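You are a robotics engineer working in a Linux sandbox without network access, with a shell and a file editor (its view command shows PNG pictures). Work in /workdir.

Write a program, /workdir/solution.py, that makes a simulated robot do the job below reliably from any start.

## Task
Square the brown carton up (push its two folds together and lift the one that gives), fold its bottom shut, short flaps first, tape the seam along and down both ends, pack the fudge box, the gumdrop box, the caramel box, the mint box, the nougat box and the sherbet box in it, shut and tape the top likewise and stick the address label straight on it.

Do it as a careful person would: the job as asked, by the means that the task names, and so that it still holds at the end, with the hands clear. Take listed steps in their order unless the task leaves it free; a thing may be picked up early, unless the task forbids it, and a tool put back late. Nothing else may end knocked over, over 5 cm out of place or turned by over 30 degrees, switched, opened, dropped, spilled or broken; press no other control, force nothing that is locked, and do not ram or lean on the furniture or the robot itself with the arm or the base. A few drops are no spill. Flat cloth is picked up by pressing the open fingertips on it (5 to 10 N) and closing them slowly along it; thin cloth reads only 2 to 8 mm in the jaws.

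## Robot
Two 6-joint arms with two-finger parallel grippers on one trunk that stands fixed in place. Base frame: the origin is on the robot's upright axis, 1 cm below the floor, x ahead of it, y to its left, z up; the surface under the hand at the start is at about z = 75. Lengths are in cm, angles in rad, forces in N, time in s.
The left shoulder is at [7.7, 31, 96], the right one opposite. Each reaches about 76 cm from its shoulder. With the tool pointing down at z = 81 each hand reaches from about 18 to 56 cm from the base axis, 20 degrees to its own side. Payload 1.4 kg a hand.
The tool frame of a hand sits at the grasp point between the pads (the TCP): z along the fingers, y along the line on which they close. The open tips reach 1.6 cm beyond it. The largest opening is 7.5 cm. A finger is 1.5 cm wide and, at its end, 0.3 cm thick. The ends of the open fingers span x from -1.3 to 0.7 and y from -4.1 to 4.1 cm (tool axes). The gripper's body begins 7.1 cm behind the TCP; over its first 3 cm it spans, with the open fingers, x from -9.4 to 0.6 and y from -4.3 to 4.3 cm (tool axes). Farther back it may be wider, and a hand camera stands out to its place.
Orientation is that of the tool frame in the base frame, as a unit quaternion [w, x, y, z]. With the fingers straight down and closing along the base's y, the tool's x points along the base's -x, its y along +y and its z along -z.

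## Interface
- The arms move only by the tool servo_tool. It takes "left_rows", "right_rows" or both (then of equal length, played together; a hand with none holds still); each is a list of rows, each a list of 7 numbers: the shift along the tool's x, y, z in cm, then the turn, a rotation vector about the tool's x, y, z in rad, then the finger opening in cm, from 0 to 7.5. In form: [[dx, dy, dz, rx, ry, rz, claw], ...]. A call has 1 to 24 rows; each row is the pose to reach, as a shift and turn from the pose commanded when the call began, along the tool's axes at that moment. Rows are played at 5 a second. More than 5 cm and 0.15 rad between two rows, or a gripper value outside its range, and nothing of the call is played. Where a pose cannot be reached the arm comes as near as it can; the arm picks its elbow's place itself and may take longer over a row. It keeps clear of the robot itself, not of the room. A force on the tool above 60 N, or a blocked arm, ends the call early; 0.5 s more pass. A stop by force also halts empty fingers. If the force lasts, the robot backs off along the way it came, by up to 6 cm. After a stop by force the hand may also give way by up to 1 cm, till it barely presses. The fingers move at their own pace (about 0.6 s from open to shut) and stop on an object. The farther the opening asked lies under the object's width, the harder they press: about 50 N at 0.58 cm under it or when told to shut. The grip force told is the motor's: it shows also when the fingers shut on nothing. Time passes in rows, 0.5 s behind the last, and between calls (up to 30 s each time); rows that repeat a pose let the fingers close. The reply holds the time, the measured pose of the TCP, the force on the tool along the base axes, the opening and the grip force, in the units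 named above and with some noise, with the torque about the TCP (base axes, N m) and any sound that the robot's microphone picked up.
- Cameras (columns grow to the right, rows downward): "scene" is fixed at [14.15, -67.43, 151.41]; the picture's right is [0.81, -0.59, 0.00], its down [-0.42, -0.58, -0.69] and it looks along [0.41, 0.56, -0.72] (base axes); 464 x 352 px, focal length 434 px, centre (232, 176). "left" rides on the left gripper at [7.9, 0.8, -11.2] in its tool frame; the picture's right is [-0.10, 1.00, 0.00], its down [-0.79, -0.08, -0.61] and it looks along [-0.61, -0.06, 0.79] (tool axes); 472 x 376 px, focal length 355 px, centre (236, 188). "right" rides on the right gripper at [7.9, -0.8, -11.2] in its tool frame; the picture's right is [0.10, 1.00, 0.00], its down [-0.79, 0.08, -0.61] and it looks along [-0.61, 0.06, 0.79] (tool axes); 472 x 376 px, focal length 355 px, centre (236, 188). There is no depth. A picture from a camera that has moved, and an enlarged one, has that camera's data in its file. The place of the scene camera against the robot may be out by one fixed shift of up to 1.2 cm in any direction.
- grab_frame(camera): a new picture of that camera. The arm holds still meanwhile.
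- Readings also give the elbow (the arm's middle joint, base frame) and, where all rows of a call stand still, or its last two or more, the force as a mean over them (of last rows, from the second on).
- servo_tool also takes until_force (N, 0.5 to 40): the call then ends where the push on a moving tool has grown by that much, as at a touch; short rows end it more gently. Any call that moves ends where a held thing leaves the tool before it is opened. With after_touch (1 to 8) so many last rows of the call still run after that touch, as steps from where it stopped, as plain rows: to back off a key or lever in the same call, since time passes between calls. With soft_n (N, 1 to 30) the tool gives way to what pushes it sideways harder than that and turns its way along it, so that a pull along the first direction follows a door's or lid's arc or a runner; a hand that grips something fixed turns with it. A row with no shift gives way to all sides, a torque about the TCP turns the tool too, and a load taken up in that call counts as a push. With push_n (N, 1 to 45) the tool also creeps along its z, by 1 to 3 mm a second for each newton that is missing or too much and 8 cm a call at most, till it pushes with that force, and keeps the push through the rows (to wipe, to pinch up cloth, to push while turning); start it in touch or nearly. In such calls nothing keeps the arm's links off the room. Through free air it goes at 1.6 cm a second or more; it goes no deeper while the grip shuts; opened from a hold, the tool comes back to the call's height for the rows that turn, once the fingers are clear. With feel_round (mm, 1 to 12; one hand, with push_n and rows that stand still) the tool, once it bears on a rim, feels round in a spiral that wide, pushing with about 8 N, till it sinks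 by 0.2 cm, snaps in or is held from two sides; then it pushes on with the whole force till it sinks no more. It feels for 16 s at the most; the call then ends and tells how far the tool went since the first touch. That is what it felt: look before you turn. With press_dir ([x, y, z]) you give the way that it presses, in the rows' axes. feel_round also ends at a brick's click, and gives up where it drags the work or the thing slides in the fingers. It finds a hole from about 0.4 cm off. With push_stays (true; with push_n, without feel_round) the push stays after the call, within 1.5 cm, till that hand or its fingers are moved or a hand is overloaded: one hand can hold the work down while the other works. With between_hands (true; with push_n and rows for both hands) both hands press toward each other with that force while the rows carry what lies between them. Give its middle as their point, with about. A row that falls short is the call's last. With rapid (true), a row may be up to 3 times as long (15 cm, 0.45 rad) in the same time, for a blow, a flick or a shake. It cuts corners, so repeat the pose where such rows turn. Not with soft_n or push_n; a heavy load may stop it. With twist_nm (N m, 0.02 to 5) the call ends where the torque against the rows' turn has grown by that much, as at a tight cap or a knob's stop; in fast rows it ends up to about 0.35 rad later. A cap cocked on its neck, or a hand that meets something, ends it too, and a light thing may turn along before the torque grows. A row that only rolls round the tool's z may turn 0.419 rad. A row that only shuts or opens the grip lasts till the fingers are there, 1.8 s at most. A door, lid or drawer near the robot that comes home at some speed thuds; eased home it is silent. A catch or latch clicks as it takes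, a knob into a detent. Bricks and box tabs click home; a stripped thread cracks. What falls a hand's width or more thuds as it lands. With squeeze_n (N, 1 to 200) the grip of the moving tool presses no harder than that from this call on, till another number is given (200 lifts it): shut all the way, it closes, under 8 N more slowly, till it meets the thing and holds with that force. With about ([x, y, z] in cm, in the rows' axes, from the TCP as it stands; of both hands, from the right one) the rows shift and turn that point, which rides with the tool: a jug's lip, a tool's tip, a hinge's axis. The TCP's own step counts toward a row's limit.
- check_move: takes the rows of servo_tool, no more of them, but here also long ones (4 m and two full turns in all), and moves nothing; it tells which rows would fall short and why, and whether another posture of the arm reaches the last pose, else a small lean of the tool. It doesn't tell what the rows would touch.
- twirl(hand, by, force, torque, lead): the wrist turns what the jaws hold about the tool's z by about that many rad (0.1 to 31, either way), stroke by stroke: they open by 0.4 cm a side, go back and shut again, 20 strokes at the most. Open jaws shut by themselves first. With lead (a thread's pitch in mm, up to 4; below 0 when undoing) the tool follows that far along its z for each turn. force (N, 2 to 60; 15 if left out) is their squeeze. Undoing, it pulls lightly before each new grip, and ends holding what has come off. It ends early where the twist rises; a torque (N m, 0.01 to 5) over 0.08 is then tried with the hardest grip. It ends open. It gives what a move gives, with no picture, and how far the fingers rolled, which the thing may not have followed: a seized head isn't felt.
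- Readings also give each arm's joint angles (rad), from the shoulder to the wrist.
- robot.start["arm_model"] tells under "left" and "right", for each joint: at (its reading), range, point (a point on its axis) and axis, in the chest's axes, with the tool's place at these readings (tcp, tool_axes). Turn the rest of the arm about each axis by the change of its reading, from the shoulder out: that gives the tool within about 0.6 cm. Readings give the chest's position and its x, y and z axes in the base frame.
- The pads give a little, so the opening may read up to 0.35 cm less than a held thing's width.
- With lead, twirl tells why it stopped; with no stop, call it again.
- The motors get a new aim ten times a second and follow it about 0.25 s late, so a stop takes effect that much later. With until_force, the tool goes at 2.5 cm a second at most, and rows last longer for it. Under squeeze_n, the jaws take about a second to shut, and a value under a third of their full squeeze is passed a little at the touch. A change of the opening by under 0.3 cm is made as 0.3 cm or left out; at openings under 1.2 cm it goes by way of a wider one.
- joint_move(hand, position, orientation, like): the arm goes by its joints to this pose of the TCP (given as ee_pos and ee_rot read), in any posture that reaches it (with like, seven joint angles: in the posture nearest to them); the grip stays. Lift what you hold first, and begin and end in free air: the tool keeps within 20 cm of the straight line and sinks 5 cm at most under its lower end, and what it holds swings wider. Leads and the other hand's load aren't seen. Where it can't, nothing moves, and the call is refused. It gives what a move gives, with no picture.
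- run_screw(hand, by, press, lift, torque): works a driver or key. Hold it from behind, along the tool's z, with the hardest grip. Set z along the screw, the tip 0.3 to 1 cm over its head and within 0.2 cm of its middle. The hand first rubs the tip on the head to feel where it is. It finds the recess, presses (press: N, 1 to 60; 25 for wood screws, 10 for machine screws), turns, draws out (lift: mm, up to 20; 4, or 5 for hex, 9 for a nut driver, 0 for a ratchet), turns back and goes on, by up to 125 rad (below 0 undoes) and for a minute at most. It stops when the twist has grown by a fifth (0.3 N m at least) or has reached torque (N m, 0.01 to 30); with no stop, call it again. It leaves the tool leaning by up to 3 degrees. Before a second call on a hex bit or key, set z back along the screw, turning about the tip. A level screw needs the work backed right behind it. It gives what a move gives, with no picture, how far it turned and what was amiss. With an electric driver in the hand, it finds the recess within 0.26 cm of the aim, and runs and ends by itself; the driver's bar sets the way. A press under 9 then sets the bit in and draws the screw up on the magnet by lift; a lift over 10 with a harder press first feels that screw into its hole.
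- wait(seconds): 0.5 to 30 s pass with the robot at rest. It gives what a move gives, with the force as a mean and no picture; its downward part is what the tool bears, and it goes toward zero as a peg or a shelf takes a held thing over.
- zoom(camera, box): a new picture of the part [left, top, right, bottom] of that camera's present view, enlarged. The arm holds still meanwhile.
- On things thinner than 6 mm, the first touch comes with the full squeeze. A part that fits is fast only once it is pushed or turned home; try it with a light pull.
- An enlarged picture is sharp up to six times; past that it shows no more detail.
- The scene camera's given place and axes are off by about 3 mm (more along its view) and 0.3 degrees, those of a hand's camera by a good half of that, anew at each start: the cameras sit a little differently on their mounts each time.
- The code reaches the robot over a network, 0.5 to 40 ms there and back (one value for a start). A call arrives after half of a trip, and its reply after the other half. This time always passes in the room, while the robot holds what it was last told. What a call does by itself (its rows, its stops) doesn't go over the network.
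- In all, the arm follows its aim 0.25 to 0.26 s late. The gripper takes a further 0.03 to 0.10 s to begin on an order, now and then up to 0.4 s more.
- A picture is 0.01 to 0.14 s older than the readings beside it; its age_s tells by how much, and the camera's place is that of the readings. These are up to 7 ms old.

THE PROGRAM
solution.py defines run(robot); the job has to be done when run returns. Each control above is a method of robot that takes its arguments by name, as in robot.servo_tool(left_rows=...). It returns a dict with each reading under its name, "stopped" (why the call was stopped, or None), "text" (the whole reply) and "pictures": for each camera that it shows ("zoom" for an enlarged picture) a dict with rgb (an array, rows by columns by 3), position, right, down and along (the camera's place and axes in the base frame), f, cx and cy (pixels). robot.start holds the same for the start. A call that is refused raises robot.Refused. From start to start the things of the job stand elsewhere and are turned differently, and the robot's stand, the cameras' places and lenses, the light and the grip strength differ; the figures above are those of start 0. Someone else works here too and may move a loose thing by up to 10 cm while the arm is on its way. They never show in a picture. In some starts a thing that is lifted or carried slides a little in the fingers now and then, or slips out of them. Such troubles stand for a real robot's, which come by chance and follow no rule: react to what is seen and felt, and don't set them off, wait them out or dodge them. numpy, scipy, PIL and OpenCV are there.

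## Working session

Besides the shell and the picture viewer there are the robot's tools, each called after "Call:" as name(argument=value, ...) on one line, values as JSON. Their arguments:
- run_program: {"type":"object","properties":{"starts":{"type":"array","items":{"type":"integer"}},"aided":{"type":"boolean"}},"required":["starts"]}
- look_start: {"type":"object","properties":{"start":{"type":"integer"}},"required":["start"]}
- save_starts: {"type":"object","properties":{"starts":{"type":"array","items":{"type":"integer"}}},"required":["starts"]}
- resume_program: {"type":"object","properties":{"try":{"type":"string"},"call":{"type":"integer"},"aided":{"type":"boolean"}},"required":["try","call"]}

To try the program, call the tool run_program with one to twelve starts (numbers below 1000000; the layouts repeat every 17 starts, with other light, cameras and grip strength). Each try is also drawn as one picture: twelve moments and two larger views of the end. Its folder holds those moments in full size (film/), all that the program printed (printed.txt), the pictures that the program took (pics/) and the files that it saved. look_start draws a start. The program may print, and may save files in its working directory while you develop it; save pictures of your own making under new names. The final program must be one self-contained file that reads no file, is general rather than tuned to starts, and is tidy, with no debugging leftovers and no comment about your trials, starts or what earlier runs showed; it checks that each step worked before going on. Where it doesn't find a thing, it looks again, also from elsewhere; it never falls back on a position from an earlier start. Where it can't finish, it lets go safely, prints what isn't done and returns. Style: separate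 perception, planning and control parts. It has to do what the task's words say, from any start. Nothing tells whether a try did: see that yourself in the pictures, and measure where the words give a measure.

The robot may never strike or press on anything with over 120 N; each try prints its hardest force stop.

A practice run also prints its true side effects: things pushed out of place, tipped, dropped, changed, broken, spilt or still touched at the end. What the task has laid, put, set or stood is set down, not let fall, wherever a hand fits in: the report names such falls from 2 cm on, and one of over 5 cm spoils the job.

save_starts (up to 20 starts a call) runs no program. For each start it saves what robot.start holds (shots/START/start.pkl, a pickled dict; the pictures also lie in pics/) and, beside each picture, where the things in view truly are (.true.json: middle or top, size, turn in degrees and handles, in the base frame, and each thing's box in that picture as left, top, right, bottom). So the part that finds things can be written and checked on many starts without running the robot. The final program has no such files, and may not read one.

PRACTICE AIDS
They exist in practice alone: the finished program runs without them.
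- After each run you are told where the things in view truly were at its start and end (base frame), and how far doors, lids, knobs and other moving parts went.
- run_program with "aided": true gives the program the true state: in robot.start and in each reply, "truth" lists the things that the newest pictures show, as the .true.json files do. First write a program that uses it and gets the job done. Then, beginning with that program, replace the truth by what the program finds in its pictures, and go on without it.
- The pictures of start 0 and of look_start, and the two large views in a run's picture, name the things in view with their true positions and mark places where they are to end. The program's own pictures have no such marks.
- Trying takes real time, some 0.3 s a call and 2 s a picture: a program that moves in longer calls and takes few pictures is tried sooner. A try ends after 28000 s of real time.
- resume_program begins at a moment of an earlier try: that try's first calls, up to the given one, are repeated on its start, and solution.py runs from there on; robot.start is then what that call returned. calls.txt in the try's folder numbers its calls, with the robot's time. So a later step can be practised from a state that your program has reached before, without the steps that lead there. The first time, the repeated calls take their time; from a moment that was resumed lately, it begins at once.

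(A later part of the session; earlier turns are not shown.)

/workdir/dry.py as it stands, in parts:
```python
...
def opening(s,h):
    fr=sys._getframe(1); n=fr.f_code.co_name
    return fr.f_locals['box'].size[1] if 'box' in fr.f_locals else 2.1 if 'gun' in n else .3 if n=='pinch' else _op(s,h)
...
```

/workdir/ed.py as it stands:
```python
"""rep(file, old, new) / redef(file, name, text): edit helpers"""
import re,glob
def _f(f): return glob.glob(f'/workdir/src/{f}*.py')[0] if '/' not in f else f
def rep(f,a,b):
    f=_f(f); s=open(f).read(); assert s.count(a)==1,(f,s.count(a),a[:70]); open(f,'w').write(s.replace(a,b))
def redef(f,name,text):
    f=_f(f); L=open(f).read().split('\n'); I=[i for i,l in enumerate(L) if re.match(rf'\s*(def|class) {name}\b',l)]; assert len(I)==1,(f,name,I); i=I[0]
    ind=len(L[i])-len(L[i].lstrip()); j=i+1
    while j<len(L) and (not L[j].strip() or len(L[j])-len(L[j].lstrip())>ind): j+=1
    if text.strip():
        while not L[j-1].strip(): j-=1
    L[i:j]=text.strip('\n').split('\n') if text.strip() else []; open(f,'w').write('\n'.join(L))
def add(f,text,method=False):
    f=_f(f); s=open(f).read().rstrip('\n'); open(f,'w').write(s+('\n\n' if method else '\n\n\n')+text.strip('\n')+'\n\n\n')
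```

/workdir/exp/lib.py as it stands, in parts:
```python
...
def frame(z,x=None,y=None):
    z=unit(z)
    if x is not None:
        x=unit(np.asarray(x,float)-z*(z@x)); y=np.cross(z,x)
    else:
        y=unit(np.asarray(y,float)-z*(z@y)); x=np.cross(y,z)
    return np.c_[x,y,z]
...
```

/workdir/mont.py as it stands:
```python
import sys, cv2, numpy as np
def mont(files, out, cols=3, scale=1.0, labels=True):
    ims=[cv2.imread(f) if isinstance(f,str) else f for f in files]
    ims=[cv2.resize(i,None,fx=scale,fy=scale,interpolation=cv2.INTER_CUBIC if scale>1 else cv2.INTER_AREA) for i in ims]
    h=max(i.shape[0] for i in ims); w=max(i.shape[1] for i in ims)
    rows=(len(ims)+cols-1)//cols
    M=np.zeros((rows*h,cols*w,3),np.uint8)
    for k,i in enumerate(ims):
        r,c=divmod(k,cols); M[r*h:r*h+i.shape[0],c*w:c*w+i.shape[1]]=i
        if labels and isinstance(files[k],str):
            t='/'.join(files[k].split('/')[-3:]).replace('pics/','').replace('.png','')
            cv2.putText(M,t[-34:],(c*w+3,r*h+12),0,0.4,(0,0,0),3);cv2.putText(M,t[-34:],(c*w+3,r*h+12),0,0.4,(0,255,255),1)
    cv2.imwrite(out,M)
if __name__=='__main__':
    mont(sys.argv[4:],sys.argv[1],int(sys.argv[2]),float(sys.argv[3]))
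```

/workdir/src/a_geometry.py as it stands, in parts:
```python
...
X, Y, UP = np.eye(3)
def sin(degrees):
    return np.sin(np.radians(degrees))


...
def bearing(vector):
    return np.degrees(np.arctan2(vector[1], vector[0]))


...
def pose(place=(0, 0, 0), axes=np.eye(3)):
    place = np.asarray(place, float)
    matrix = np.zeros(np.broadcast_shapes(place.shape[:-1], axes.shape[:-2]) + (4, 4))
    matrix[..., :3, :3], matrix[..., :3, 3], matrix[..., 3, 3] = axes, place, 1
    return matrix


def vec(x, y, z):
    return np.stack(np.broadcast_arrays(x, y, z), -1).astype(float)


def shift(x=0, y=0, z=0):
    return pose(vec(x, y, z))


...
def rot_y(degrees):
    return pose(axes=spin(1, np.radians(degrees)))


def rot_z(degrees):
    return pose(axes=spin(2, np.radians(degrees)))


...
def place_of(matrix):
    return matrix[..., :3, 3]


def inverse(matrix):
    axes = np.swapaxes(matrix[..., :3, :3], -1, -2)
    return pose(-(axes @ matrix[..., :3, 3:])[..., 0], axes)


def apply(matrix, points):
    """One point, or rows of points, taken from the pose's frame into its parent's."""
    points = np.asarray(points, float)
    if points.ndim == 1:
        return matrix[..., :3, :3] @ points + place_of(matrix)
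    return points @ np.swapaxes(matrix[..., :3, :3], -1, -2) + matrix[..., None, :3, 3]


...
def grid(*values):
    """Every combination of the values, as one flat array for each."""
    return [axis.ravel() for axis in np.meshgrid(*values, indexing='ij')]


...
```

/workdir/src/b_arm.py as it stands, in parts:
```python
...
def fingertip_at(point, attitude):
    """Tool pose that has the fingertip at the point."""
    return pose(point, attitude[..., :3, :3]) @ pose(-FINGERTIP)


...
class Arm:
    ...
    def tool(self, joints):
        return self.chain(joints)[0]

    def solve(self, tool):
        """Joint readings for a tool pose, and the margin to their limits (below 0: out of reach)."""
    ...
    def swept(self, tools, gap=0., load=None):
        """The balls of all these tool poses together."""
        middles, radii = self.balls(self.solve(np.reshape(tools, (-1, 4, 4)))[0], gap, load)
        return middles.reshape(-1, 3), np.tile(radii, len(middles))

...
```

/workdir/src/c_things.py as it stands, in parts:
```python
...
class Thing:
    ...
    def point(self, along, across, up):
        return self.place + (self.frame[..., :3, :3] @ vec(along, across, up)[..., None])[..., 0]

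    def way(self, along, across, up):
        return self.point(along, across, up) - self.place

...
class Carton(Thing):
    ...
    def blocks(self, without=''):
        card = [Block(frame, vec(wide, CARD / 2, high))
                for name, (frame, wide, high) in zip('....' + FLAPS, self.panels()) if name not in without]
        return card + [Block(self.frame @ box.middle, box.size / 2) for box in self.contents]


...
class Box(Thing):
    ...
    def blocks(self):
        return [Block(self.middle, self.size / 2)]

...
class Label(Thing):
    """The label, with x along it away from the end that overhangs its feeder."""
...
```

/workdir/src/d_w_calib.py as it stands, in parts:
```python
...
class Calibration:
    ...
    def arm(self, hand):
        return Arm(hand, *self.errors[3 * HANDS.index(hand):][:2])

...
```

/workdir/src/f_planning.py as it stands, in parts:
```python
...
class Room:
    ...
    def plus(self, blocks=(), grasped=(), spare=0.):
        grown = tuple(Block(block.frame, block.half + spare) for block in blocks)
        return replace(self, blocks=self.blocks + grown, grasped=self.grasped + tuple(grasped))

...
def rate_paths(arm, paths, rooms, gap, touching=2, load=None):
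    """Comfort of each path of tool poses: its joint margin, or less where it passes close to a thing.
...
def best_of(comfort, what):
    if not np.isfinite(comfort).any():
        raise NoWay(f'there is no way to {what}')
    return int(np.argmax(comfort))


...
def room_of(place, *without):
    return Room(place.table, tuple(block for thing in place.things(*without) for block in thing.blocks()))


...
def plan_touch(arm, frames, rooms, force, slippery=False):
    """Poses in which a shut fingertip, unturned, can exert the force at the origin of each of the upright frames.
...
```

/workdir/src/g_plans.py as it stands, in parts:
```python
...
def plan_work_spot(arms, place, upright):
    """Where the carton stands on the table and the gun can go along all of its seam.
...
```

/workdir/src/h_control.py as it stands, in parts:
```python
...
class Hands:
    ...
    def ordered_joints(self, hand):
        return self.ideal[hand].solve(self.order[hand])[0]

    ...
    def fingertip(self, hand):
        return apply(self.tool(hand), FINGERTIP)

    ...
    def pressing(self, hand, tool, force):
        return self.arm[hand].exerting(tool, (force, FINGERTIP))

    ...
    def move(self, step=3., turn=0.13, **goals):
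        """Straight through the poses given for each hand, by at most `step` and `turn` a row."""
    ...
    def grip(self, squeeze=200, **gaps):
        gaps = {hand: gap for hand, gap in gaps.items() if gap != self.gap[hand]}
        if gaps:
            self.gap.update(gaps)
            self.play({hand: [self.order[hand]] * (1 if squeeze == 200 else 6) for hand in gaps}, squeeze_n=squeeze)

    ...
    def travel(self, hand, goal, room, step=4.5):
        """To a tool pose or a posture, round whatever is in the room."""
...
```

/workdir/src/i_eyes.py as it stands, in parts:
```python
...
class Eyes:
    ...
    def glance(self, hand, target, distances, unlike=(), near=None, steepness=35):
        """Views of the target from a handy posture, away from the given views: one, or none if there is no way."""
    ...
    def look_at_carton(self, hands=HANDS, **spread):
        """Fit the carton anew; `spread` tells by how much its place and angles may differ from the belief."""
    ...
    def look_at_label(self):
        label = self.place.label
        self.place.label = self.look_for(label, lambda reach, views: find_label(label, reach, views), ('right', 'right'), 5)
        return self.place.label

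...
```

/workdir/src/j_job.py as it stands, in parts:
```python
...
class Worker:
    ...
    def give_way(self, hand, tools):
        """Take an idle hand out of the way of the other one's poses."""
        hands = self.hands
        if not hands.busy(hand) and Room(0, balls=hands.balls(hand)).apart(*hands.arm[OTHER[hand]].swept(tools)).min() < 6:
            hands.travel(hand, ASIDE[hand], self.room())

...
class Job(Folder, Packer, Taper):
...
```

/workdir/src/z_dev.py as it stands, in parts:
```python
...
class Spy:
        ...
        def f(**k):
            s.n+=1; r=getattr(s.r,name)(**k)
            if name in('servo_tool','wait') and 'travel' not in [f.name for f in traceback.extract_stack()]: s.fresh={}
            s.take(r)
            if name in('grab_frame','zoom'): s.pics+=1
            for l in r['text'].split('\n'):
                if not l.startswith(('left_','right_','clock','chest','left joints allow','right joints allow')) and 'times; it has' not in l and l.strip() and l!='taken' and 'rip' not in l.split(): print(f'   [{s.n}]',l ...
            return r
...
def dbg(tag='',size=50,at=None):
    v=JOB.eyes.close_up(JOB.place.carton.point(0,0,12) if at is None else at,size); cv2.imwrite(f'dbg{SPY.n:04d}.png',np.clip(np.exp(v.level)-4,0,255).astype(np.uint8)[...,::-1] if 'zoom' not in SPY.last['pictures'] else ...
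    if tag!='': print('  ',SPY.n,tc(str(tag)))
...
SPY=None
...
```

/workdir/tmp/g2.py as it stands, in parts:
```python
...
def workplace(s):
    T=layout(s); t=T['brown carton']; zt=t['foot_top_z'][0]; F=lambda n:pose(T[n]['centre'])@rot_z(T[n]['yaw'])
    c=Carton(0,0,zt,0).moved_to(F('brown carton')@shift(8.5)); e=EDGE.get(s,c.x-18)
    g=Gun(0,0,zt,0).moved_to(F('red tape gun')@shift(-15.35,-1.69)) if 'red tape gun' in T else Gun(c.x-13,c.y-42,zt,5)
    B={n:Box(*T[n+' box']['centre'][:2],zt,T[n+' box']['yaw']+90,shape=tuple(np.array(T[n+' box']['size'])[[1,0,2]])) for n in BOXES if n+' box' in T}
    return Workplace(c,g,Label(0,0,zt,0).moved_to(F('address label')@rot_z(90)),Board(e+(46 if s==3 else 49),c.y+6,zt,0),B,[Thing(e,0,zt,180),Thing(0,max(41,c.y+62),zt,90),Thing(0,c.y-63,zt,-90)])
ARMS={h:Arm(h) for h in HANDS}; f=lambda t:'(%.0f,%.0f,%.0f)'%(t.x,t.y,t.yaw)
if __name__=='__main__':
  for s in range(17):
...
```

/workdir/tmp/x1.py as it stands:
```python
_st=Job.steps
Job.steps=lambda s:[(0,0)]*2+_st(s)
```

Call:
resume_program(try="070_start13", call=763, aided=true)

```text
start 13: the program ran to its end; ended at 1366 s after 13 calls; force stops 0; side effects: parcel nougat broken; parcel sherbets broken; picture: runs/071_start13/film.png
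truly, at the start (base frame, cm): brown carton middle [40.6, -4.5, 73.3], turned -95.0 degrees; fudge box middle [58.2, 24.9, 74.7], turned 73.0 degrees; brown carton inside top [36.2, -4.1, 81.9], turned -95.0 degrees; gumdrop box middle [30.4, 27.7, 74.4], turned 48.0 degrees; caramel box middle [35.7, 16.3, 74.6], turned -63.0 degrees; mint box middle [46.1, 28.1, 74.2], turned 93.0 degrees; nougat box middle [65.1, 12.2, 74.4], turned 136.0 degrees; sherbet box middle [58.8, -7.6, 74.5], turned -169.0 degrees; address label middle [55.5, -41.4, 80.6], turned -95.0 degrees; brown carton left bottom flap middle [32.0, -0.2, 74.0], turned to 0.0 degrees (shut 90.0, open 0.0); brown carton left wall middle [40.9, -1.0, 74.0], turned to 2.0 degrees (shut 90.0, open 0.0); brown carton front bottom flap middle [31.3, -3.7, 73.3], turned to 0.0 degrees (shut 90.0, open 0.0); brown carton back bottom flap middle [29.8, -20.6, 74.2], turned to 0.0 degrees (shut 90.0, open 0.0); brown carton left top flap middle [49.9, -1.7, 74.0], turned to 0.0 degrees (shut 90.0, open 0.0); brown carton right bottom flap middle [29.9, -24.1, 73.6], turned to -0.0 degrees (shut 90.0, open 0.0); brown carton back wall middle [39.2, -21.4, 74.2], turned to 178.0 degrees (shut 90.0, open 0.0)
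truly, at the end (base frame, cm): brown carton middle [45.9, 12.1, 78.3], turned -31.0 degrees; address label middle [55.5, -41.4, 80.6], turned -95.0 degrees; brown carton right top flap middle [48.2, 0.5, 83.0], turned to 90.0 degrees (shut 90.0, open 0.0); brown carton back top flap middle [39.4, 0.8, 83.4], turned to 90.3 degrees (shut 90.0, open 0.0); brown carton front top flap middle [43.6, 8.4, 83.4], turned to 90.3 degrees (shut 90.0, open 0.0); brown carton left wall middle [31.1, 10.9, 78.3], turned to 89.0 degrees (shut 90.0, open 0.0); brown carton left top flap middle [34.8, 8.7, 82.8], turned to 92.6 degrees (shut 90.0, open 0.0); brown carton right wall middle [51.9, -1.7, 78.3], turned to 89.0 degrees (shut 90.0, open 0.0); brown carton back wall middle [37.1, -2.9, 78.3], turned to 91.0 degrees (shut 90.0, open 0.0); brown carton back bottom flap middle [39.4, 0.8, 73.3], turned to 90.0 degrees (shut 90.0, open 0.0); leaflet middle [83.0, -6.6, 86.4], turned -95.0 degrees
truly, parts that move: brown carton left bottom flap turns from 90 (shut) to 0 (open) degrees: 0 at the start, 0 to 89.8 on the way, 89.7 at the end; brown carton left wall turns from 90 (shut) to 0 (open) degrees: 2 at the start, 2 to 89 on the way, 89 at the end; brown carton front bottom flap turns from 90 (shut) to 0 (open) degrees: 0 at the start, 0 to 90 on the way, 90 at the end; brown carton back bottom flap turns from 90 (shut) to 0 (open) degrees: 0 at the start, 0 to 90.1 on the way, 90 at the end; brown carton left top flap turns from 90 (shut) to 0 (open) degrees: 0 at the start, -1.9 to 154.1 on the way, 92.6 at the end; brown carton right bottom flap turns from 90 (shut) to 0 (open) degrees: -0 at the start, -0 to 89.8 on the way, 89.7 at the end; brown carton back wall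 turns from 90 (shut) to 0 (open) degrees: 178 at the start, 91 to 178 on the way, 91 at the end; brown carton front top flap turns from 90 (shut) to 0 (open) degrees: 0.2 at the start, 0.2 to 90.4 on the way, 90.3 at the end
Label(x=np.float64(56.106685824835104), y=np.float64(-41.50127428826352), table=np.float64(73.5404603228325), yaw=np.float64(-4.7732314407426495), scale=1.0, height=np.float64(7.5857803993308535)) [ 55.88 -41.26  81.04] -4.7564806036229585
[{'name': 'address label', 'centre': [55.5, -41.4, 80.6], 'size': [7.6, 11.4, 0.0], 'yaw': -95.0, 'tilt': 0, 'foot_top_z': [80.5, 80.7]}, {'name': 'red tape gun', 'centre': [34.6, -55.7, 76.0], 'size': [30.7, 12.5, 5.8], 'yaw': 18.0, 'tilt': 0, 'foot_top_z': [73.1, 78.9], 'handles': [[26.2, -60.2, 76.0]]}, {'name': 'label feeder', 'centre': [58.1, -41.6, 76.8], 'size': [12.0, 11.8, 7.5], 'yaw': -95.0, 'tilt': 0, 'foot_top_z': [73.1, 80.6]}]
#29 exp @776 1s
```

```bash
cd /workdir && ls runs/071*/pics | head -30 && python3 mont.py tmp/m.png 3 1.0 $(ls runs/071*/pics/*.png | tail -8)
```

```text
835_right.json
835_right.png
837_right.json
837_right.png
838_zoom.json
838_zoom.png
840_zoom.json
840_zoom.png
841_zoom.json
841_zoom.png
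842_zoom.json
842_zoom.png
844_left.json
844_left.png
846_right.json
846_right.png
```

View /workdir/tmp/m.png

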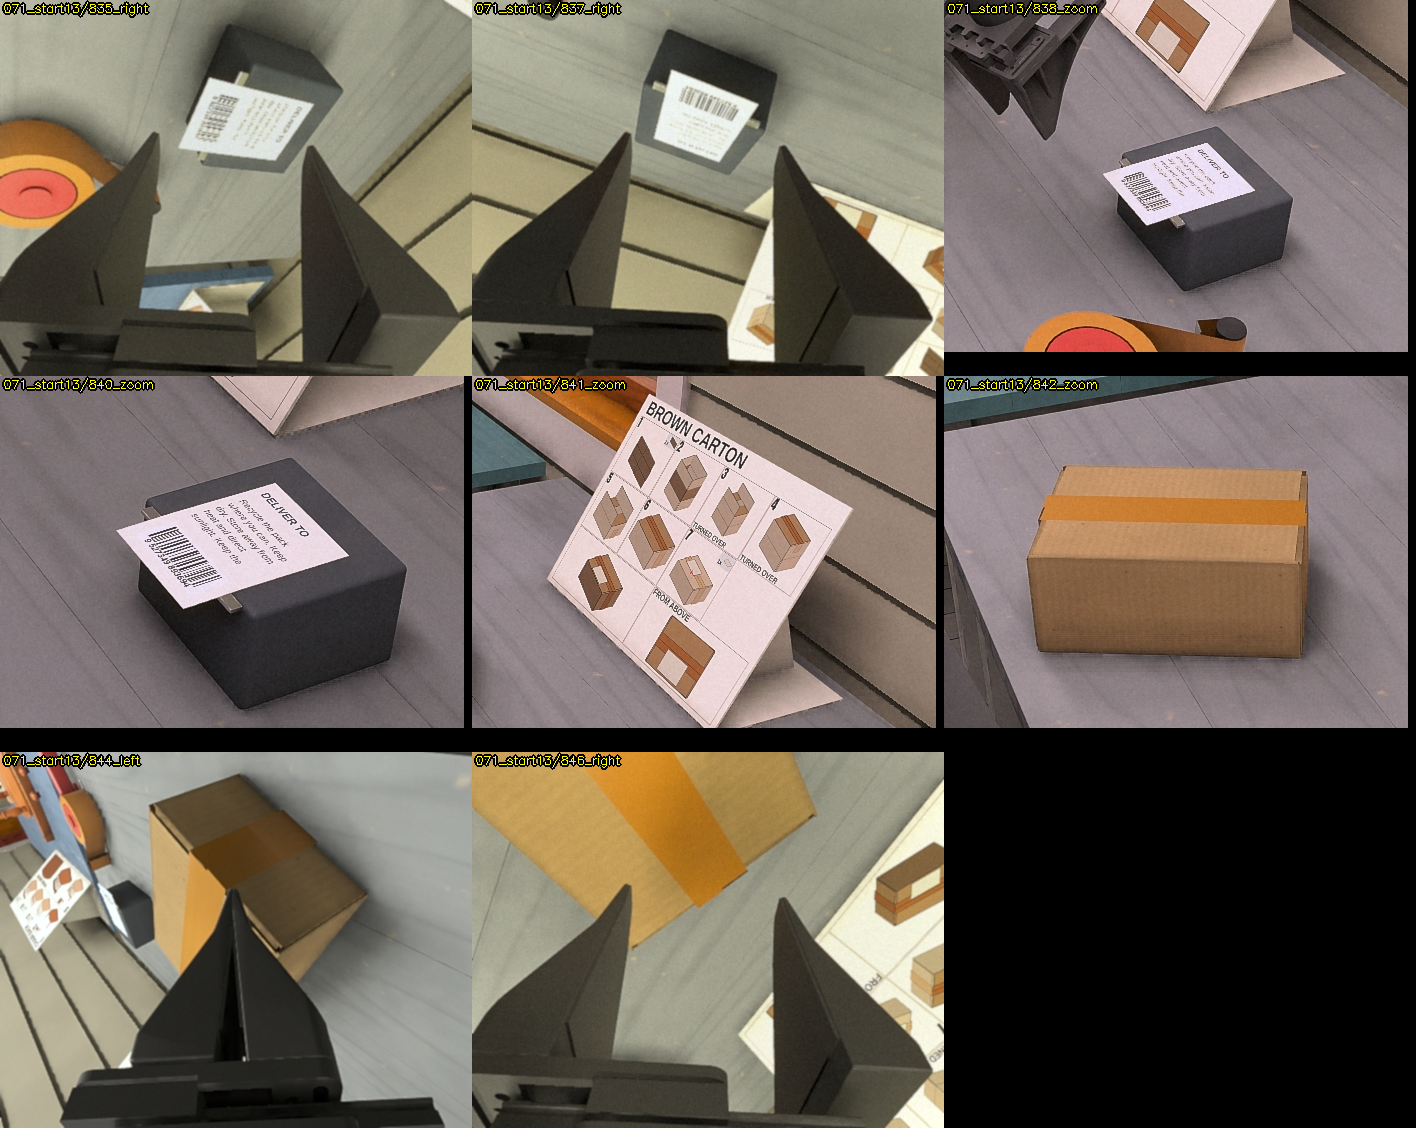

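```bash
cd /workdir && export PYTHONPATH=$PYTHONPATH:. OMP_NUM_THREADS=1 OPENBLAS_NUM_THREADS=1 && cat tmp/g2.py | head -40 && ./show plan_work_spot flap_pinch && cat > tmp/l1.py <<'E'
exec(open('tmp/g2.py').read().split("if __name__")[0])
def label_grasp(slant,flip,across):
    # fingertip 2 cm in from the end
    att=rot_z(slant)@rot_y(90)@rot_z(90+flip)
    return fingertip_at(vec(-Label.LENGTH/2+1.9,across,0),att)
for L in range(17):
    p=workplace(L); c=plan_work_spot(ARMS,p,True); c=replace(c,N=90,F=90,L=90,R=90); p.carton=c; p.boxes={}
    l=p.label; arm=ARMS['right']; out=[]
    slant,flip=grid(np.arange(-90,91,10),[0,180]); across=-1.6*sin(slant)
    g=label_grasp(slant,flip,across)
    pick=l.frame@shift(z=l.height)@g
    room=room_of(p,l,p.gun).plus(l.blocks()[:1])
    c1=rate_paths(arm,np.stack([pick@shift(z=-3.5),pick,shift(z=6)@pick],1),room,2,2)
    for turn in (0,180):
      for half in (-1,1):
        best=np.full(len(slant),-np.inf); bt=np.zeros(len(slant))
        for tilt in (40,30,20,10):
            put=c.frame@shift(0,4.2*half,c.top)@rot_z(turn)@shift(-2,0,0.8)@rot_y(tilt)@shift(2)@g
            c2=np.minimum(c1,rate_paths(arm,np.stack([put,shift(z=5)@put,put@shift(z=-3.5)],1),room_of(p,p.gun),0,0))
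            ok=c2>0.08; best[ok]=c2[ok]; bt[ok]=tilt
        out+=[f"{'+-'[turn>0]}{'NF'[half>0]}{int(s)}{'ab'[int(fl>0)]}{int(t)//10}" for s,fl,t,b in zip(slant,flip,bt,best) if b>0 and t<=30 and half<0]
    print(L,f(c.place[:2]) if 0 else np.round([c.x,c.y,c.yaw]),'pick',[int(v) for v in (slant[c1>.08].min(),slant[c1>.08].max())] if (c1>.08).any() else None,' '.join(out))
E
python3 tmp/l1.py
```

```text
from tmp.g1 import *
EDGE={0:29,12:18,3:24,11:16,14:32,2:17,8:16,10:29,16:25}
def workplace(s):
    T=layout(s); t=T['brown carton']; zt=t['foot_top_z'][0]; F=lambda n:pose(T[n]['centre'])@rot_z(T[n]['yaw'])
    c=Carton(0,0,zt,0).moved_to(F('brown carton')@shift(8.5)); e=EDGE.get(s,c.x-18)
    g=Gun(0,0,zt,0).moved_to(F('red tape gun')@shift(-15.35,-1.69)) if 'red tape gun' in T else Gun(c.x-13,c.y-42,zt,5)
    B={n:Box(*T[n+' box']['centre'][:2],zt,T[n+' box']['yaw']+90,shape=tuple(np.array(T[n+' box']['size'])[[1,0,2]])) for n in BOXES if n+' box' in T}
    return Workplace(c,g,Label(0,0,zt,0).moved_to(F('address label')@rot_z(90)),Board(e+(46 if s==3 else 49),c.y+6,zt,0),B,[Thing(e,0,zt,180),Thing(0,max(41,c.y+62),zt,90),Thing(0,c.y-63,zt,-90)])
ARMS={h:Arm(h) for h in HANDS}; f=lambda t:'(%.0f,%.0f,%.0f)'%(t.x,t.y,t.yaw)
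if __name__=='__main__':
  for s in range(17):
    P=workplace(s); t0=time.time(); sp=plan_work_spot(ARMS['right'],P); P.gun=plan_gun_rest(ARMS['right'],P,sp); q=plan_squaring_spot(P,sp); room=room_of(P,P.carton,*P.boxes.values()); o=[]
    for h in HANDS:
        try: o+=[plan_fold_pitch(ARMS[h],h,[P.carton,q],[0],room),plan_fold_pitch(ARMS[h],h,[q],[0,45,90]+[135]*(h=='right'),room)]
        except Trouble: o+=[None]
    ly=replace(q.moved_to(q.frame@shift(-8.5)),corner=90)
    for bend in (0,15,30,45):
        try:
            h,T=plan_pinch(ARMS,'F',standing_up(ly,sp,bend),room,.015); L=inverse(ly.flap_frame('F',-bend))@T[0]; o+=['b%d %s s%.0f sl%.0f m%.2f'%(bend,h[0],L[0,3],np.degrees(np.arcsin(L[0,2])),ARMS[h].solve(T)[1].min())]
            if len(o)>5: break
        except Trouble: pass
    print(s,f(sp),'gun',f(P.gun),'flat',f(P.carton),f(q),*o,round(time.time()-t0))
# g_plans.py
def plan_work_spot(arms, place, upright):
    """Where the carton stands on the table and the gun can go along all of its seam.

    The seam points just past the left shoulder, so that the left arm can reach along the gun's far side.
    """
    shoulder = place_of(arms['left'].base)
    x, y, past = grid(np.arange(40, 53, 1), np.arange(-20, 15, 1.5), [1, 3, 5, 8])
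    yaw = bearing([x - shoulder[0], y - shoulder[1]]) + past
    spots = Carton(x, y, place.table, yaw, place.carton.scale, corner=90, lying=False, other_end_shut=upright)
    wall, grasp = spots.end + Gun.ROLLER_RADIUS, gun_grasp(hanging=True)
    stations = ((wall + 4, -TAB, FIRST_DIP), (wall + 2, 3, FIRST_DIP), (0, 3, 75), (-wall, 3, LAST_DIP), (-wall, 1 - TAB, LAST_DIP + 1))
    paths = np.stack([gun_on_seam(spots, along, spots.top + up, dip) @ grasp for along, up, dip in stations], 1)
    room = room_of(place, place.carton, place.gun, *place.boxes.values())
    ground = spots.patch((-12.5, 12.5), (-9, 9))
    merit = (rate_paths(arms['right'], paths, room, 2.2, 0, gun_load(grasp)) - 0.02 * np.abs(past - 5)
             + 0.06 * np.minimum(place.inside_edges(ground).min(1), 1.5)
             + 0.04 * np.minimum(distance_to([place.label, place.board], ground).min(1), 8))
    merit -= 0.08 * np.maximum(norm((spots.place - shoulder)[:, :2]), 45) if upright else 0.004 * np.hypot(x - 42, y + 7)
    return spots.moved_to(spots.frame[best_of(merit, 'tape the carton anywhere on the table')])
# g_plans.py
def flap_pinch(carton, name, along, slant, flip, depth, angle=None):
    """The tool with its pads on both faces of a flap, the fingers slanting along its crease."""
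    return carton.flap_frame(name, angle) @ shift(along, 0, carton.flap - depth) @ rot_y(180 - slant) @ rot_z(flip)
0 [ 43.   4. -30.] pick [-60, 50] +N50b2
1 [ 43.   6. -29.] pick [-60, 50] 
2 [ 40.   1. -35.] pick None 
3 [ 41.   2. -33.] pick [50, 80] 
4 [ 40.   1. -35.] pick None 
5 [ 44.   6. -30.] pick [40, 40] 
6 [ 41.   6. -30.] pick [-40, 60] -N-40a2
7 [ 40.   1. -35.] pick None 
8 [ 40.   1. -35.] pick [-30, -20] 
9 [ 44.   6. -30.] pick [-60, 50] +N40b3 +N50b3 -N-60a2 -N-50a2
10 [ 43.   4. -30.] pick [-90, 20] +N10b2 +N20b2 -N-80a3 -N-70a2
11 [ 40.   1. -35.] pick None 
12 [ 40.   1. -35.] pick None 
13 [ 44.   6. -30.] pick None 
14 [ 43.   6. -29.] pick [-70, 50] +N40b2 +N50b3 -N-70a2 -N-60a2
15 [ 40.   1. -35.] pick [40, 40] 
16 [ 42.   4. -31.] pick [-10, 20] +N10b2 +N20b2
```

```bash
cd /workdir && export PYTHONPATH=$PYTHONPATH:. OMP_NUM_THREADS=1 OPENBLAS_NUM_THREADS=1 && cat > tmp/l1.py <<'E'
exec(open('tmp/g2.py').read().split("if __name__")[0])
def label_grasp(slant,flip,across):
    att=rot_z(slant)@rot_y(90)@rot_z(90+flip)
    return fingertip_at(vec(0,across,0),att)
for L in range(17):
    p=workplace(L); c=plan_work_spot(ARMS,p,True); c=replace(c,N=90,F=90,L=90,R=90); p.carton=c; p.boxes={}
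    l=p.label; arm=ARMS['right']; out=[]
    slant,flip=grid(np.arange(-90,91,15),[0,180]); across=-1.6*sin(slant)
    g=label_grasp(slant,flip,across)
    room=room_of(p,l,p.gun).plus(l.blocks()[:1]); need=np.full(len(slant),99)
    for tilt in range(60,-1,-5):
        pick=l.frame@shift(-3.8,0,l.height)@rot_y(tilt)@g
        c1=rate_paths(arm,np.stack([pick@shift(z=-3.5),pick,shift(z=6)@pick],1),room,2,2); need[c1>.08]=tilt
    if L==0: print('      ',' '.join('%3d'%s for s in slant[::2]))
    print('%2d pick'%L,' '.join('%3d'%v for v in need.reshape(-1,2).min(1)))
    if L in(2,13):
     for turn in (0,180,90):
      for half in (-1,1):
        need=np.full(len(slant),99)
        for tilt in range(60,-1,-5):
            put=c.frame@shift(0,4.2*half,c.top)@rot_z(turn)@shift(-3.8,0,1)@rot_y(tilt)@g
            c2=rate_paths(arm,np.stack([put,shift(z=5)@put,put@shift(z=-3.5)],1),room_of(p,p.gun),0,0); need[c2>.08]=tilt
        print('  %3d%s '%(turn,'NF'[half>0]),' '.join('%3d'%v for v in need.reshape(-1,2).min(1)))
E
python3 tmp/l1.py
```

```text
       -90 -75 -60 -45 -30 -15   0  15  30  45  60  75  90
 0 pick  99  99   0   0  10  15  10  10   0   0  99  99  99
 1 pick  99  99   0   5  10  15  15  10   5   0  99  99  99
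 2 pick  99  99  99  99  10  15  20  20  15  10  15  99  99
    0N   99  99  99  99  99  99  40  25  30  30  35  99  99
    0F   99  99  99  99  99  99  99  20  20  25  35  50  99
  180N   99  30  25  20  30  55  99  99  99  99  99  99  99
  180F   99  50  35  25  35  99  99  99  99  99  99  99  99
   90N   99  99  99  55  30  30  20  10   5  25  99  99  99
   90F   99  99  99  30  25  20  20  20  40  60  99  99  99
 3 pick  99  99  99  99  20  15   5   5   5   0   0   0  99
 4 pick  99  30   5  10  15  20  15  10   5  10  99  99  99
 5 pick  99  30   5  10  20  20  15  10   5  10  99  99  99
 6 pick  99  99  99  10   0   5  10  15  15   5   0   5  99
 7 pick  99  25  10  15  25  25  20  10   5  10  99  99  99
 8 pick  99  99  99  99   0   5  10  15  15  10   5   5  99
 9 pick  99  99   0   0   0   5   5   0   0   0  99  99  99
10 pick   0   0   0   0   0   0   0   0  99  99  99  99  99
11 pick  99  30  15  25  30  25  20  20  10  20  99  99  99
12 pick  99  20  15  20  25  25  20  10   5  25  99  99  99
13 pick  99  99   5  10  15  20  20  15   5   5  99  99  99
    0N   99  99  99  99  99  99  35  20  25  25  30  60  99
    0F   99  99  99  99  99  99  99  20  20  25  35  50  99
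  180N   99  30  25  20  45  99  99  99  99  99  99  99  99
  180F   99  50  35  25  99  99  99  99  99  99  99  99  99
   90N   99  99  35  25  20  20  15  10   5  25  99  99  99
   90F   99  99  35  30  25  20  20  20  40  99  99  99  99
14 pick  99  99   0   0   5  10   5   0   0   0  99  99  99
15 pick  99  99  60  50  15  20  15  10   5  10  99  99  99
16 pick  15  15  10  15  10   5   0   0  99  99  99  99  99
```

```bash
cd /workdir && export PYTHONPATH=$PYTHONPATH:. OMP_NUM_THREADS=1 OPENBLAS_NUM_THREADS=1 && python3 - <<'E'
from ed import *
add('g_','''LABEL_GRIP = 3.8        # from the label's middle to the fingertips that hold its end


def label_pinch(frame, tilt, slant, flip):
    """The tool with a label's end between its pads, bent up by the tilt."""
    tip = fingertip_at(vec(0, -1.6 * sin(slant), 0), rot_z(slant) @ rot_y(90) @ rot_z(90 + flip))
    return frame @ shift(-LABEL_GRIP) @ rot_y(tilt) @ tip


def plan_labelling(arms, place):
    """The right hand's poses at the feeder and on the carton, the label's frame there, and a fingertip to pin it."""
    label, carton = place.label, place.carton
    tilt, slant, flip, turn, half = grid([20, 25, 30, 35], np.arange(-60, 61, 7.5), [0, 180], [0, 180], [-1, 1])
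    goals = carton.frame @ shift(0, half * carton.width / 4, carton.top) @ rot_z(turn)
    picks = label_pinch(label.frame @ shift(z=label.height), tilt, slant, flip)
    puts = label_pinch(goals @ shift(z=0.8), tilt, slant, flip)
    rooms = [room_of(place, label).plus(label.blocks()[:1])] * 3 + [room_of(place)] * 3
    paths = np.stack([tools for end in (picks, puts) for tools in (end @ shift(z=-4), end, shift(z=6) @ end)], 1)
    merit = np.minimum(*(rate_paths(arms['right'], paths[:, part], rooms[part], 0) for part in (np.s_[:3], np.s_[3:])))
    merit = np.minimum(merit, 0.15) - 0.006 * tilt - 0.001 * np.abs(slant)
    while True:
        best = best_of(merit, 'bring the label onto the carton')
        room = replace(room_of(place), balls=arms['right'].swept(paths[best, 3:5], 2))
        with contextlib.suppress(NoWay):
            return picks[best], puts[best], goals[best], plan_touch(arms['left'], [goals[best] @ shift(2.5)], room, -8 * UP)[0]
        merit[best] = -np.inf
''')
E
cat > tmp/l2.py <<'E'
exec(open('tmp/g2.py').read().split("if __name__")[0])
for L in range(17):
    p=workplace(L); c=plan_work_spot(ARMS,p,True); c=replace(c,N=90,F=90,L=90,R=90); p.carton=c; p.boxes={}; t0=time.time()
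    try: pick,put,goal,pin=plan_labelling(ARMS,p)
    except NoWay as e: print(L,e); continue
    g=inverse(c.frame)@goal; q=inverse(goal)@put
    print(L,'half %.0f turn %.0f slant %.0f tilt %.0f'%(g[1,3],bearing(g[:3,0]),np.degrees(np.arcsin(q[1,2])),np.degrees(np.arccos(abs(q[2,1])))),'x',q[1,0].round(1),ARMS['right'].solve(np.array([pick,put]))[1].round(2),'pin',pin[:3,2].round(2),round(time.time()-t0,1))
E
python3 tmp/l2.py
```

```text
0 half -4 turn -0 slant 8 tilt 25 x -1.0 [0.42 0.4 ] pin [-0.03 -0.34 -0.94] 0.1
1 half -4 turn 0 slant 7 tilt 25 x -1.0 [0.43 0.4 ] pin [ 0.03 -0.29 -0.96] 0.1
2 half -4 turn -0 slant 7 tilt 25 x -1.0 [0.33 0.41] pin [ 0.26 -0.19 -0.95] 0.1
3 half -4 turn 0 slant 7 tilt 25 x -1.0 [0.73 0.4 ] pin [ 0.08 -0.36 -0.93] 0.1
4 half -4 turn -0 slant 7 tilt 25 x -1.0 [0.31 0.41] pin [ 0.26 -0.19 -0.95] 0.1
5 half -4 turn 0 slant 8 tilt 25 x -1.0 [0.31 0.4 ] pin [ 0.03 -0.29 -0.96] 0.1
6 half -4 turn 0 slant 7 tilt 25 x -1.0 [0.69 0.4 ] pin [ 0.1  -0.36 -0.93] 0.1
7 half -4 turn -0 slant 7 tilt 25 x -1.0 [0.28 0.41] pin [ 0.26 -0.19 -0.95] 0.1
8 half -4 turn -0 slant 7 tilt 25 x -1.0 [0.69 0.41] pin [ 0.26 -0.19 -0.95] 0.1
9 half -4 turn 0 slant 8 tilt 25 x -1.0 [0.45 0.4 ] pin [ 0.09 -0.29 -0.95] 0.1
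10 half -4 turn 180 slant -45 tilt 25 x 0.7 [0.7  0.27] pin [ 0.1  -0.24 -0.97] 0.1
11 half -4 turn -0 slant 7 tilt 25 x -1.0 [0.18 0.41] pin [ 0.26 -0.19 -0.95] 0.1
12 half -4 turn -0 slant 7 tilt 25 x -1.0 [0.18 0.41] pin [ 0.26 -0.19 -0.95] 0.1
13 half -4 turn 0 slant 8 tilt 25 x -1.0 [0.37 0.4 ] pin [ 0.03 -0.29 -0.96] 0.1
14 half -4 turn 0 slant 7 tilt 25 x -1.0 [0.39 0.4 ] pin [ 0.03 -0.29 -0.96] 0.1
15 half -4 turn -0 slant 7 tilt 25 x -1.0 [0.36 0.41] pin [ 0.26 -0.19 -0.95] 0.1
16 half -4 turn 180 slant -38 tilt 30 x 0.8 [0.69 0.37] pin [ 0.09 -0.24 -0.97] 0.1
```

```bash
cd /workdir && cat > tmp/x2.py <<'E'
def tl(tag,at,size=16):
    dbg('',size,at); t=SPY.fresh.get('address label'); J=JOB
    if t: print('  ',SPY.n,tag,'label',apply(J.dev['G'],t['centre']).round(1),'yaw',t['yaw']+90,'tilt',t['tilt'],t['size'],t['foot_top_z'],'tip',J.hands.fingertip('right').round(1),'gap',J.hands.opening('right'),'F',J.hands.reading['right_contact_force'])
def exp1():
    J=JOB; h=J.hands; e=J.eyes
    e.look_at_carton(); l=e.look_at_label()
    J.lp=pick,put,goal,pin=plan_labelling(h.arm,J.place)
    h.grip(right=4)
    hover=pose(l.way(-4,0,0))@pick
    h.travel('right',hover,J.room()); h.move(right=pose(l.way(-3.5,0,0))@pick)
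    lagv=place_of(pose(l.way(-3.5,0,0))@pick-h.tool('right')); print('lag',lagv)
    tl('hover',l.point(-4,0,7))
    h.move(right=pose(lagv)@pick,step=1); tl('in',l.point(-4,0,7))
    h.grip(right=0); tl('shut',l.point(-4,0,7))
    h.move(right=pose(lagv+2*UP)@pick,step=.5); tl('up2',l.point(-4,0,7))
    h.move(right=pose(lagv+l.way(1,0,5))@pick,step=.5); tl('up5',l.point(-2,0,9))
    h.move(right=pose(lagv+l.way(1,0,9))@pick,step=.7); tl('up9',l.point(-2,0,13))
def exp2():
    J=JOB; h=J.hands; e=J.eyes; pick,put,goal,pin=J.lp
    J.give_way('left',[put])
    h.travel('right',shift(z=8)@put,J.room(),step=3); tl('over',place_of(goal)+3*UP,24)
    e.glance('left',place_of(goal)+4*UP,(25,35),steepness=20)
_st2=Job.steps
Job.steps=lambda s:_st2(s)+[('exp',exp1),('exp2',exp2)]
E
./build tmp/x1.py tmp/x2.py
```

```text
(no output)
```

Call:
resume_program(try="070_start13", call=763, aided=true)

```text
start 13: the program ran to its end; ended at 1382 s after 27 calls; force stops 0; side effects: parcel nougat broken; parcel sherbets broken; parcel label is still touched; picture: runs/072_start13/film.png
truly, at the start (base frame, cm): brown carton middle [40.6, -4.5, 73.3], turned -95.0 degrees; fudge box middle [58.2, 24.9, 74.7], turned 73.0 degrees; brown carton inside top [36.2, -4.1, 81.9], turned -95.0 degrees; gumdrop box middle [30.4, 27.7, 74.4], turned 48.0 degrees; caramel box middle [35.7, 16.3, 74.6], turned -63.0 degrees; mint box middle [46.1, 28.1, 74.2], turned 93.0 degrees; nougat box middle [65.1, 12.2, 74.4], turned 136.0 degrees; sherbet box middle [58.8, -7.6, 74.5], turned -169.0 degrees; address label middle [55.5, -41.4, 80.6], turned -95.0 degrees; brown carton left bottom flap middle [32.0, -0.2, 74.0], turned to 0.0 degrees (shut 90.0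, open 0.0); brown carton left wall middle [40.9, -1.0, 74.0], turned to 2.0 degrees (shut 90.0, open 0.0); brown carton front bottom flap middle [31.3, -3.7, 73.3], turned to 0.0 degrees (shut 90.0, open 0.0); brown carton back bottom flap middle [29.8, -20.6, 74.2], turned to 0.0 degrees (shut 90.0, open 0.0); brown carton left top flap middle [49.9, -1.7, 74.0], turned to 0.0 degrees (shut 90.0, open 0.0); brown carton right bottom flap middle [29.9, -24.1, 73.6], turned to -0.0 degrees (shut 90.0, open 0.0); brown carton back wall middle [39.2, -21.4, 74.2], turned to 178.0 degrees (shut 90.0, open 0.0)
truly, at the end (base frame, cm): brown carton middle [45.9, 12.1, 78.3], turned -31.0 degrees; address label middle [38.0, 1.9, 89.8], turned -120.0 degrees; brown carton back top flap middle [39.4, 0.8, 83.4], turned to 90.3 degrees (shut 90.0, open 0.0); brown carton left top flap middle [34.8, 8.7, 82.8], turned to 92.6 degrees (shut 90.0, open 0.0); brown carton front top flap middle [43.6, 8.4, 83.4], turned to 90.3 degrees (shut 90.0, open 0.0); brown carton back wall middle [37.1, -2.9, 78.3], turned to 91.0 degrees (shut 90.0, open 0.0); brown carton left wall middle [31.1, 10.9, 78.3], turned to 89.0 degrees (shut 90.0, open 0.0); brown carton right top flap middle [48.2, 0.5, 83.0], turned to 90.0 degrees (shut 90.0, open 0.0); brown carton right wall middle [51.9, -1.7, 78.3], turned to 89.0 degrees (shut 90.0, open 0.0)
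truly, parts that move: brown carton left bottom flap turns from 90 (shut) to 0 (open) degrees: 0 at the start, 0 to 0 on the way, 0 at the end; brown carton left wall turns from 90 (shut) to 0 (open) degrees: 2 at the start, 2 to 89 on the way, 89 at the end; brown carton front bottom flap turns from 90 (shut) to 0 (open) degrees: 0 at the start, 0 to 0 on the way, 0 at the end; brown carton back bottom flap turns from 90 (shut) to 0 (open) degrees: 0 at the start, 0 to 90 on the way, 90 at the end; brown carton left top flap turns from 90 (shut) to 0 (open) degrees: 0 at the start, 0 to 92.6 on the way, 92.6 at the end; brown carton right bottom flap turns from 90 (shut) to 0 (open) degrees: -0 at the start, -0 to -0 on the way, -0 at the end; brown carton back wall turns from 90 (shut) to 0 (open) degrees: 178 at the start, 91 to 178 on the way, 91 at the end; brown carton front top flap turns from 90 (shut) to 0 (open) degrees: 90.3 at the start, 90.3 to 90.3 on the way, 90.3 at the end
  768 see(41.8,4.8,-30) c91 N90 R94 F90 L94 | T(41.7,4.7,-31) t0 c89 bt90 ft90 lt93 rt90
lag [ 0.36 -0.1  -0.  ]
   777 hover label [ 55.9 -41.3  81. ] yaw -5.0 tilt 0 [7.6, 11.4, 0.0] [80.5, 80.7] tip [ 48.4 -40.9  81.1] gap 4.0 F [-0.9, -1.1, 1.0]
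   779 in label [ 55.9 -41.3  81. ] yaw -5.0 tilt 0 [7.6, 11.4, 0.0] [80.5, 80.7] tip [ 52.5 -41.3  81.5] gap 4.0 F [-1.5, 0.5, -0.6]
   781 shut label [ 56.1 -41.3  81.8] yaw -5.0 tilt 0 [7.6, 11.4, 0.0] [80.6, 82.3] tip [ 52.6 -41.3  81.7] gap 0.04 F [-3.1, -0.4, 0.5]
   783 up2 label [ 56.1 -41.3  82.4] yaw -4.0 tilt 13 [7.6, 11.4, 0.0] [80.6, 83.3] tip [ 52.7 -41.3  82.8] gap 0.04 F [1.1, -0.5, -2.5]
   785 up5 label [ 56.2 -41.2  83.5] yaw -5.0 tilt 28 [7.6, 11.4, 0.0] [80.6, 85.7] tip [ 53.2 -41.3  85.1] gap 0.04 F [-1.6, -0.5, -1.8]
   787 up9 label [ 55.7 -41.1  86.7] yaw -5.0 tilt 40 [7.6, 11.4, 0.0] [82.9, 89.7] tip [ 53.2 -41.3  89.1] gap 0.04 F [-0.6, -0.9, -4.0]
#29 exp @787 2s
   790 over label [38.2  2.  90.2] yaw -30.0 tilt 40 [7.6, 11.4, 0.0] [86.4, 93.3] tip [35.7  2.8 92.5] gap 0.04 F [-0.7, -4.1, 0.1]
#30 exp2 @790 0s
```

```bash
cd /workdir && python3 mont.py tmp/m.png 4 0.8 $(ls runs/072*/pics/*.png | tail -8)
```

```text
(no output)
```

View /workdir/tmp/m.png

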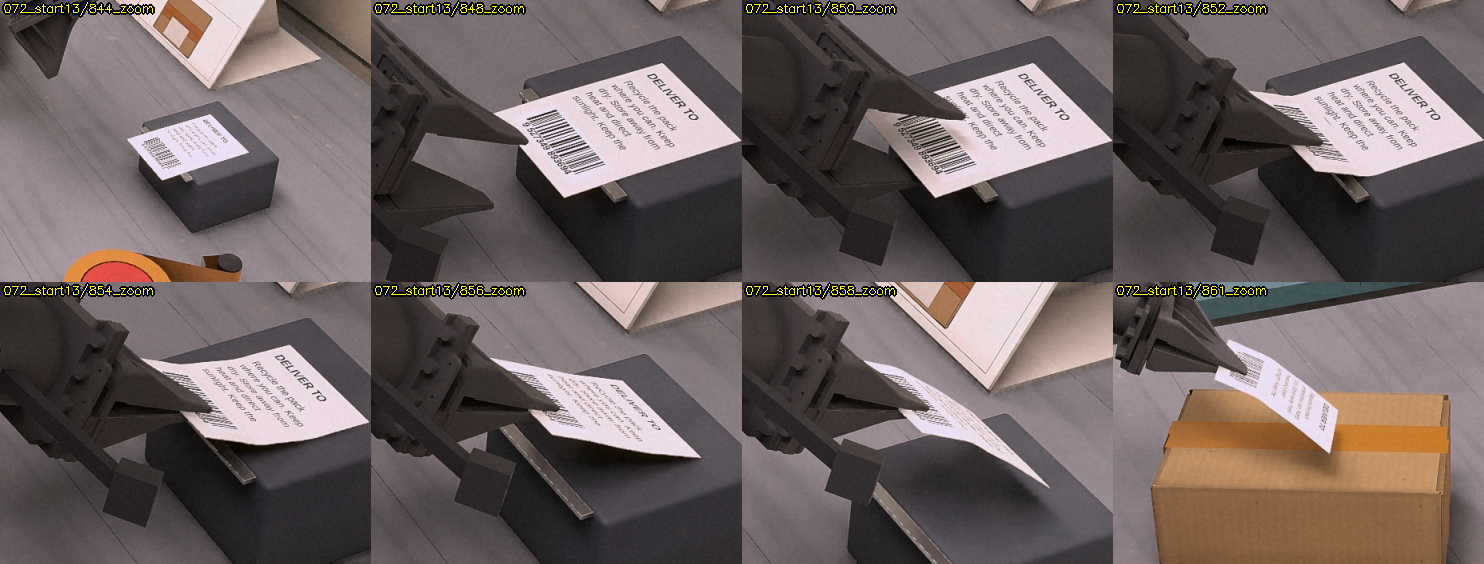

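```bash
cd /workdir && python3 - <<'E'
s=open('tmp/x2.py').read()
s=s.replace("_st2=Job.steps",'''def exp3():
    J=JOB; h=J.hands; e=J.eyes; pick,put,goal,pin=J.lp; at=place_of(goal)+UP
    way=goal[:3,0]; arc=lambda z:pose(way*(9.5-np.sqrt(9.5**2-min(z,6.2)**2))+(z-.8)*UP)@put
    h.move(right=arc(7.5),step=1); lagv=place_of(arc(7.5)-h.tool('right')); print(lagv); tl('a',at,20)
    h.move(right=[pose(lagv)@arc(z) for z in (6.2,5,4)],step=.6); tl('b',at,18)
    h.move(right=[pose(lagv)@arc(z) for z in (3,2,.8)],step=.6); tl('c',at,18)
    h.grip(left=0); h.travel('left',shift(z=4)@pin,J.room()); h.move(left=[shift(z=1)@pin,h.pressing('left',pin,-8*UP)],step=1); tl('pin',at,18)
def exp4():
    J=JOB; h=J.hands; e=J.eyes; pick,put,goal,pin=J.lp; at=place_of(goal)+UP; way=goal[:3,0]
    t=h.arm['right'].tool(h.ordered_joints('right'))
    h.gap['right']=1.4; h.move(right=[shift(z=.5)@t]*3,step=.2); tl('open',at,18)
    h.move(right=pose(-2*way+.4*UP)@t,step=.5); tl('b2',at,18)
    h.move(right=pose(-4*way+1*UP)@t,step=.5); tl('b4',at,18)
_st2=Job.steps''').replace("('exp2',exp2)","('exp2',exp2),('e3',exp3),('e4',exp4)")
open('tmp/x2.py','w').write(s)
E
./build tmp/x1.py tmp/x2.py
```

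```text
(no output)
```

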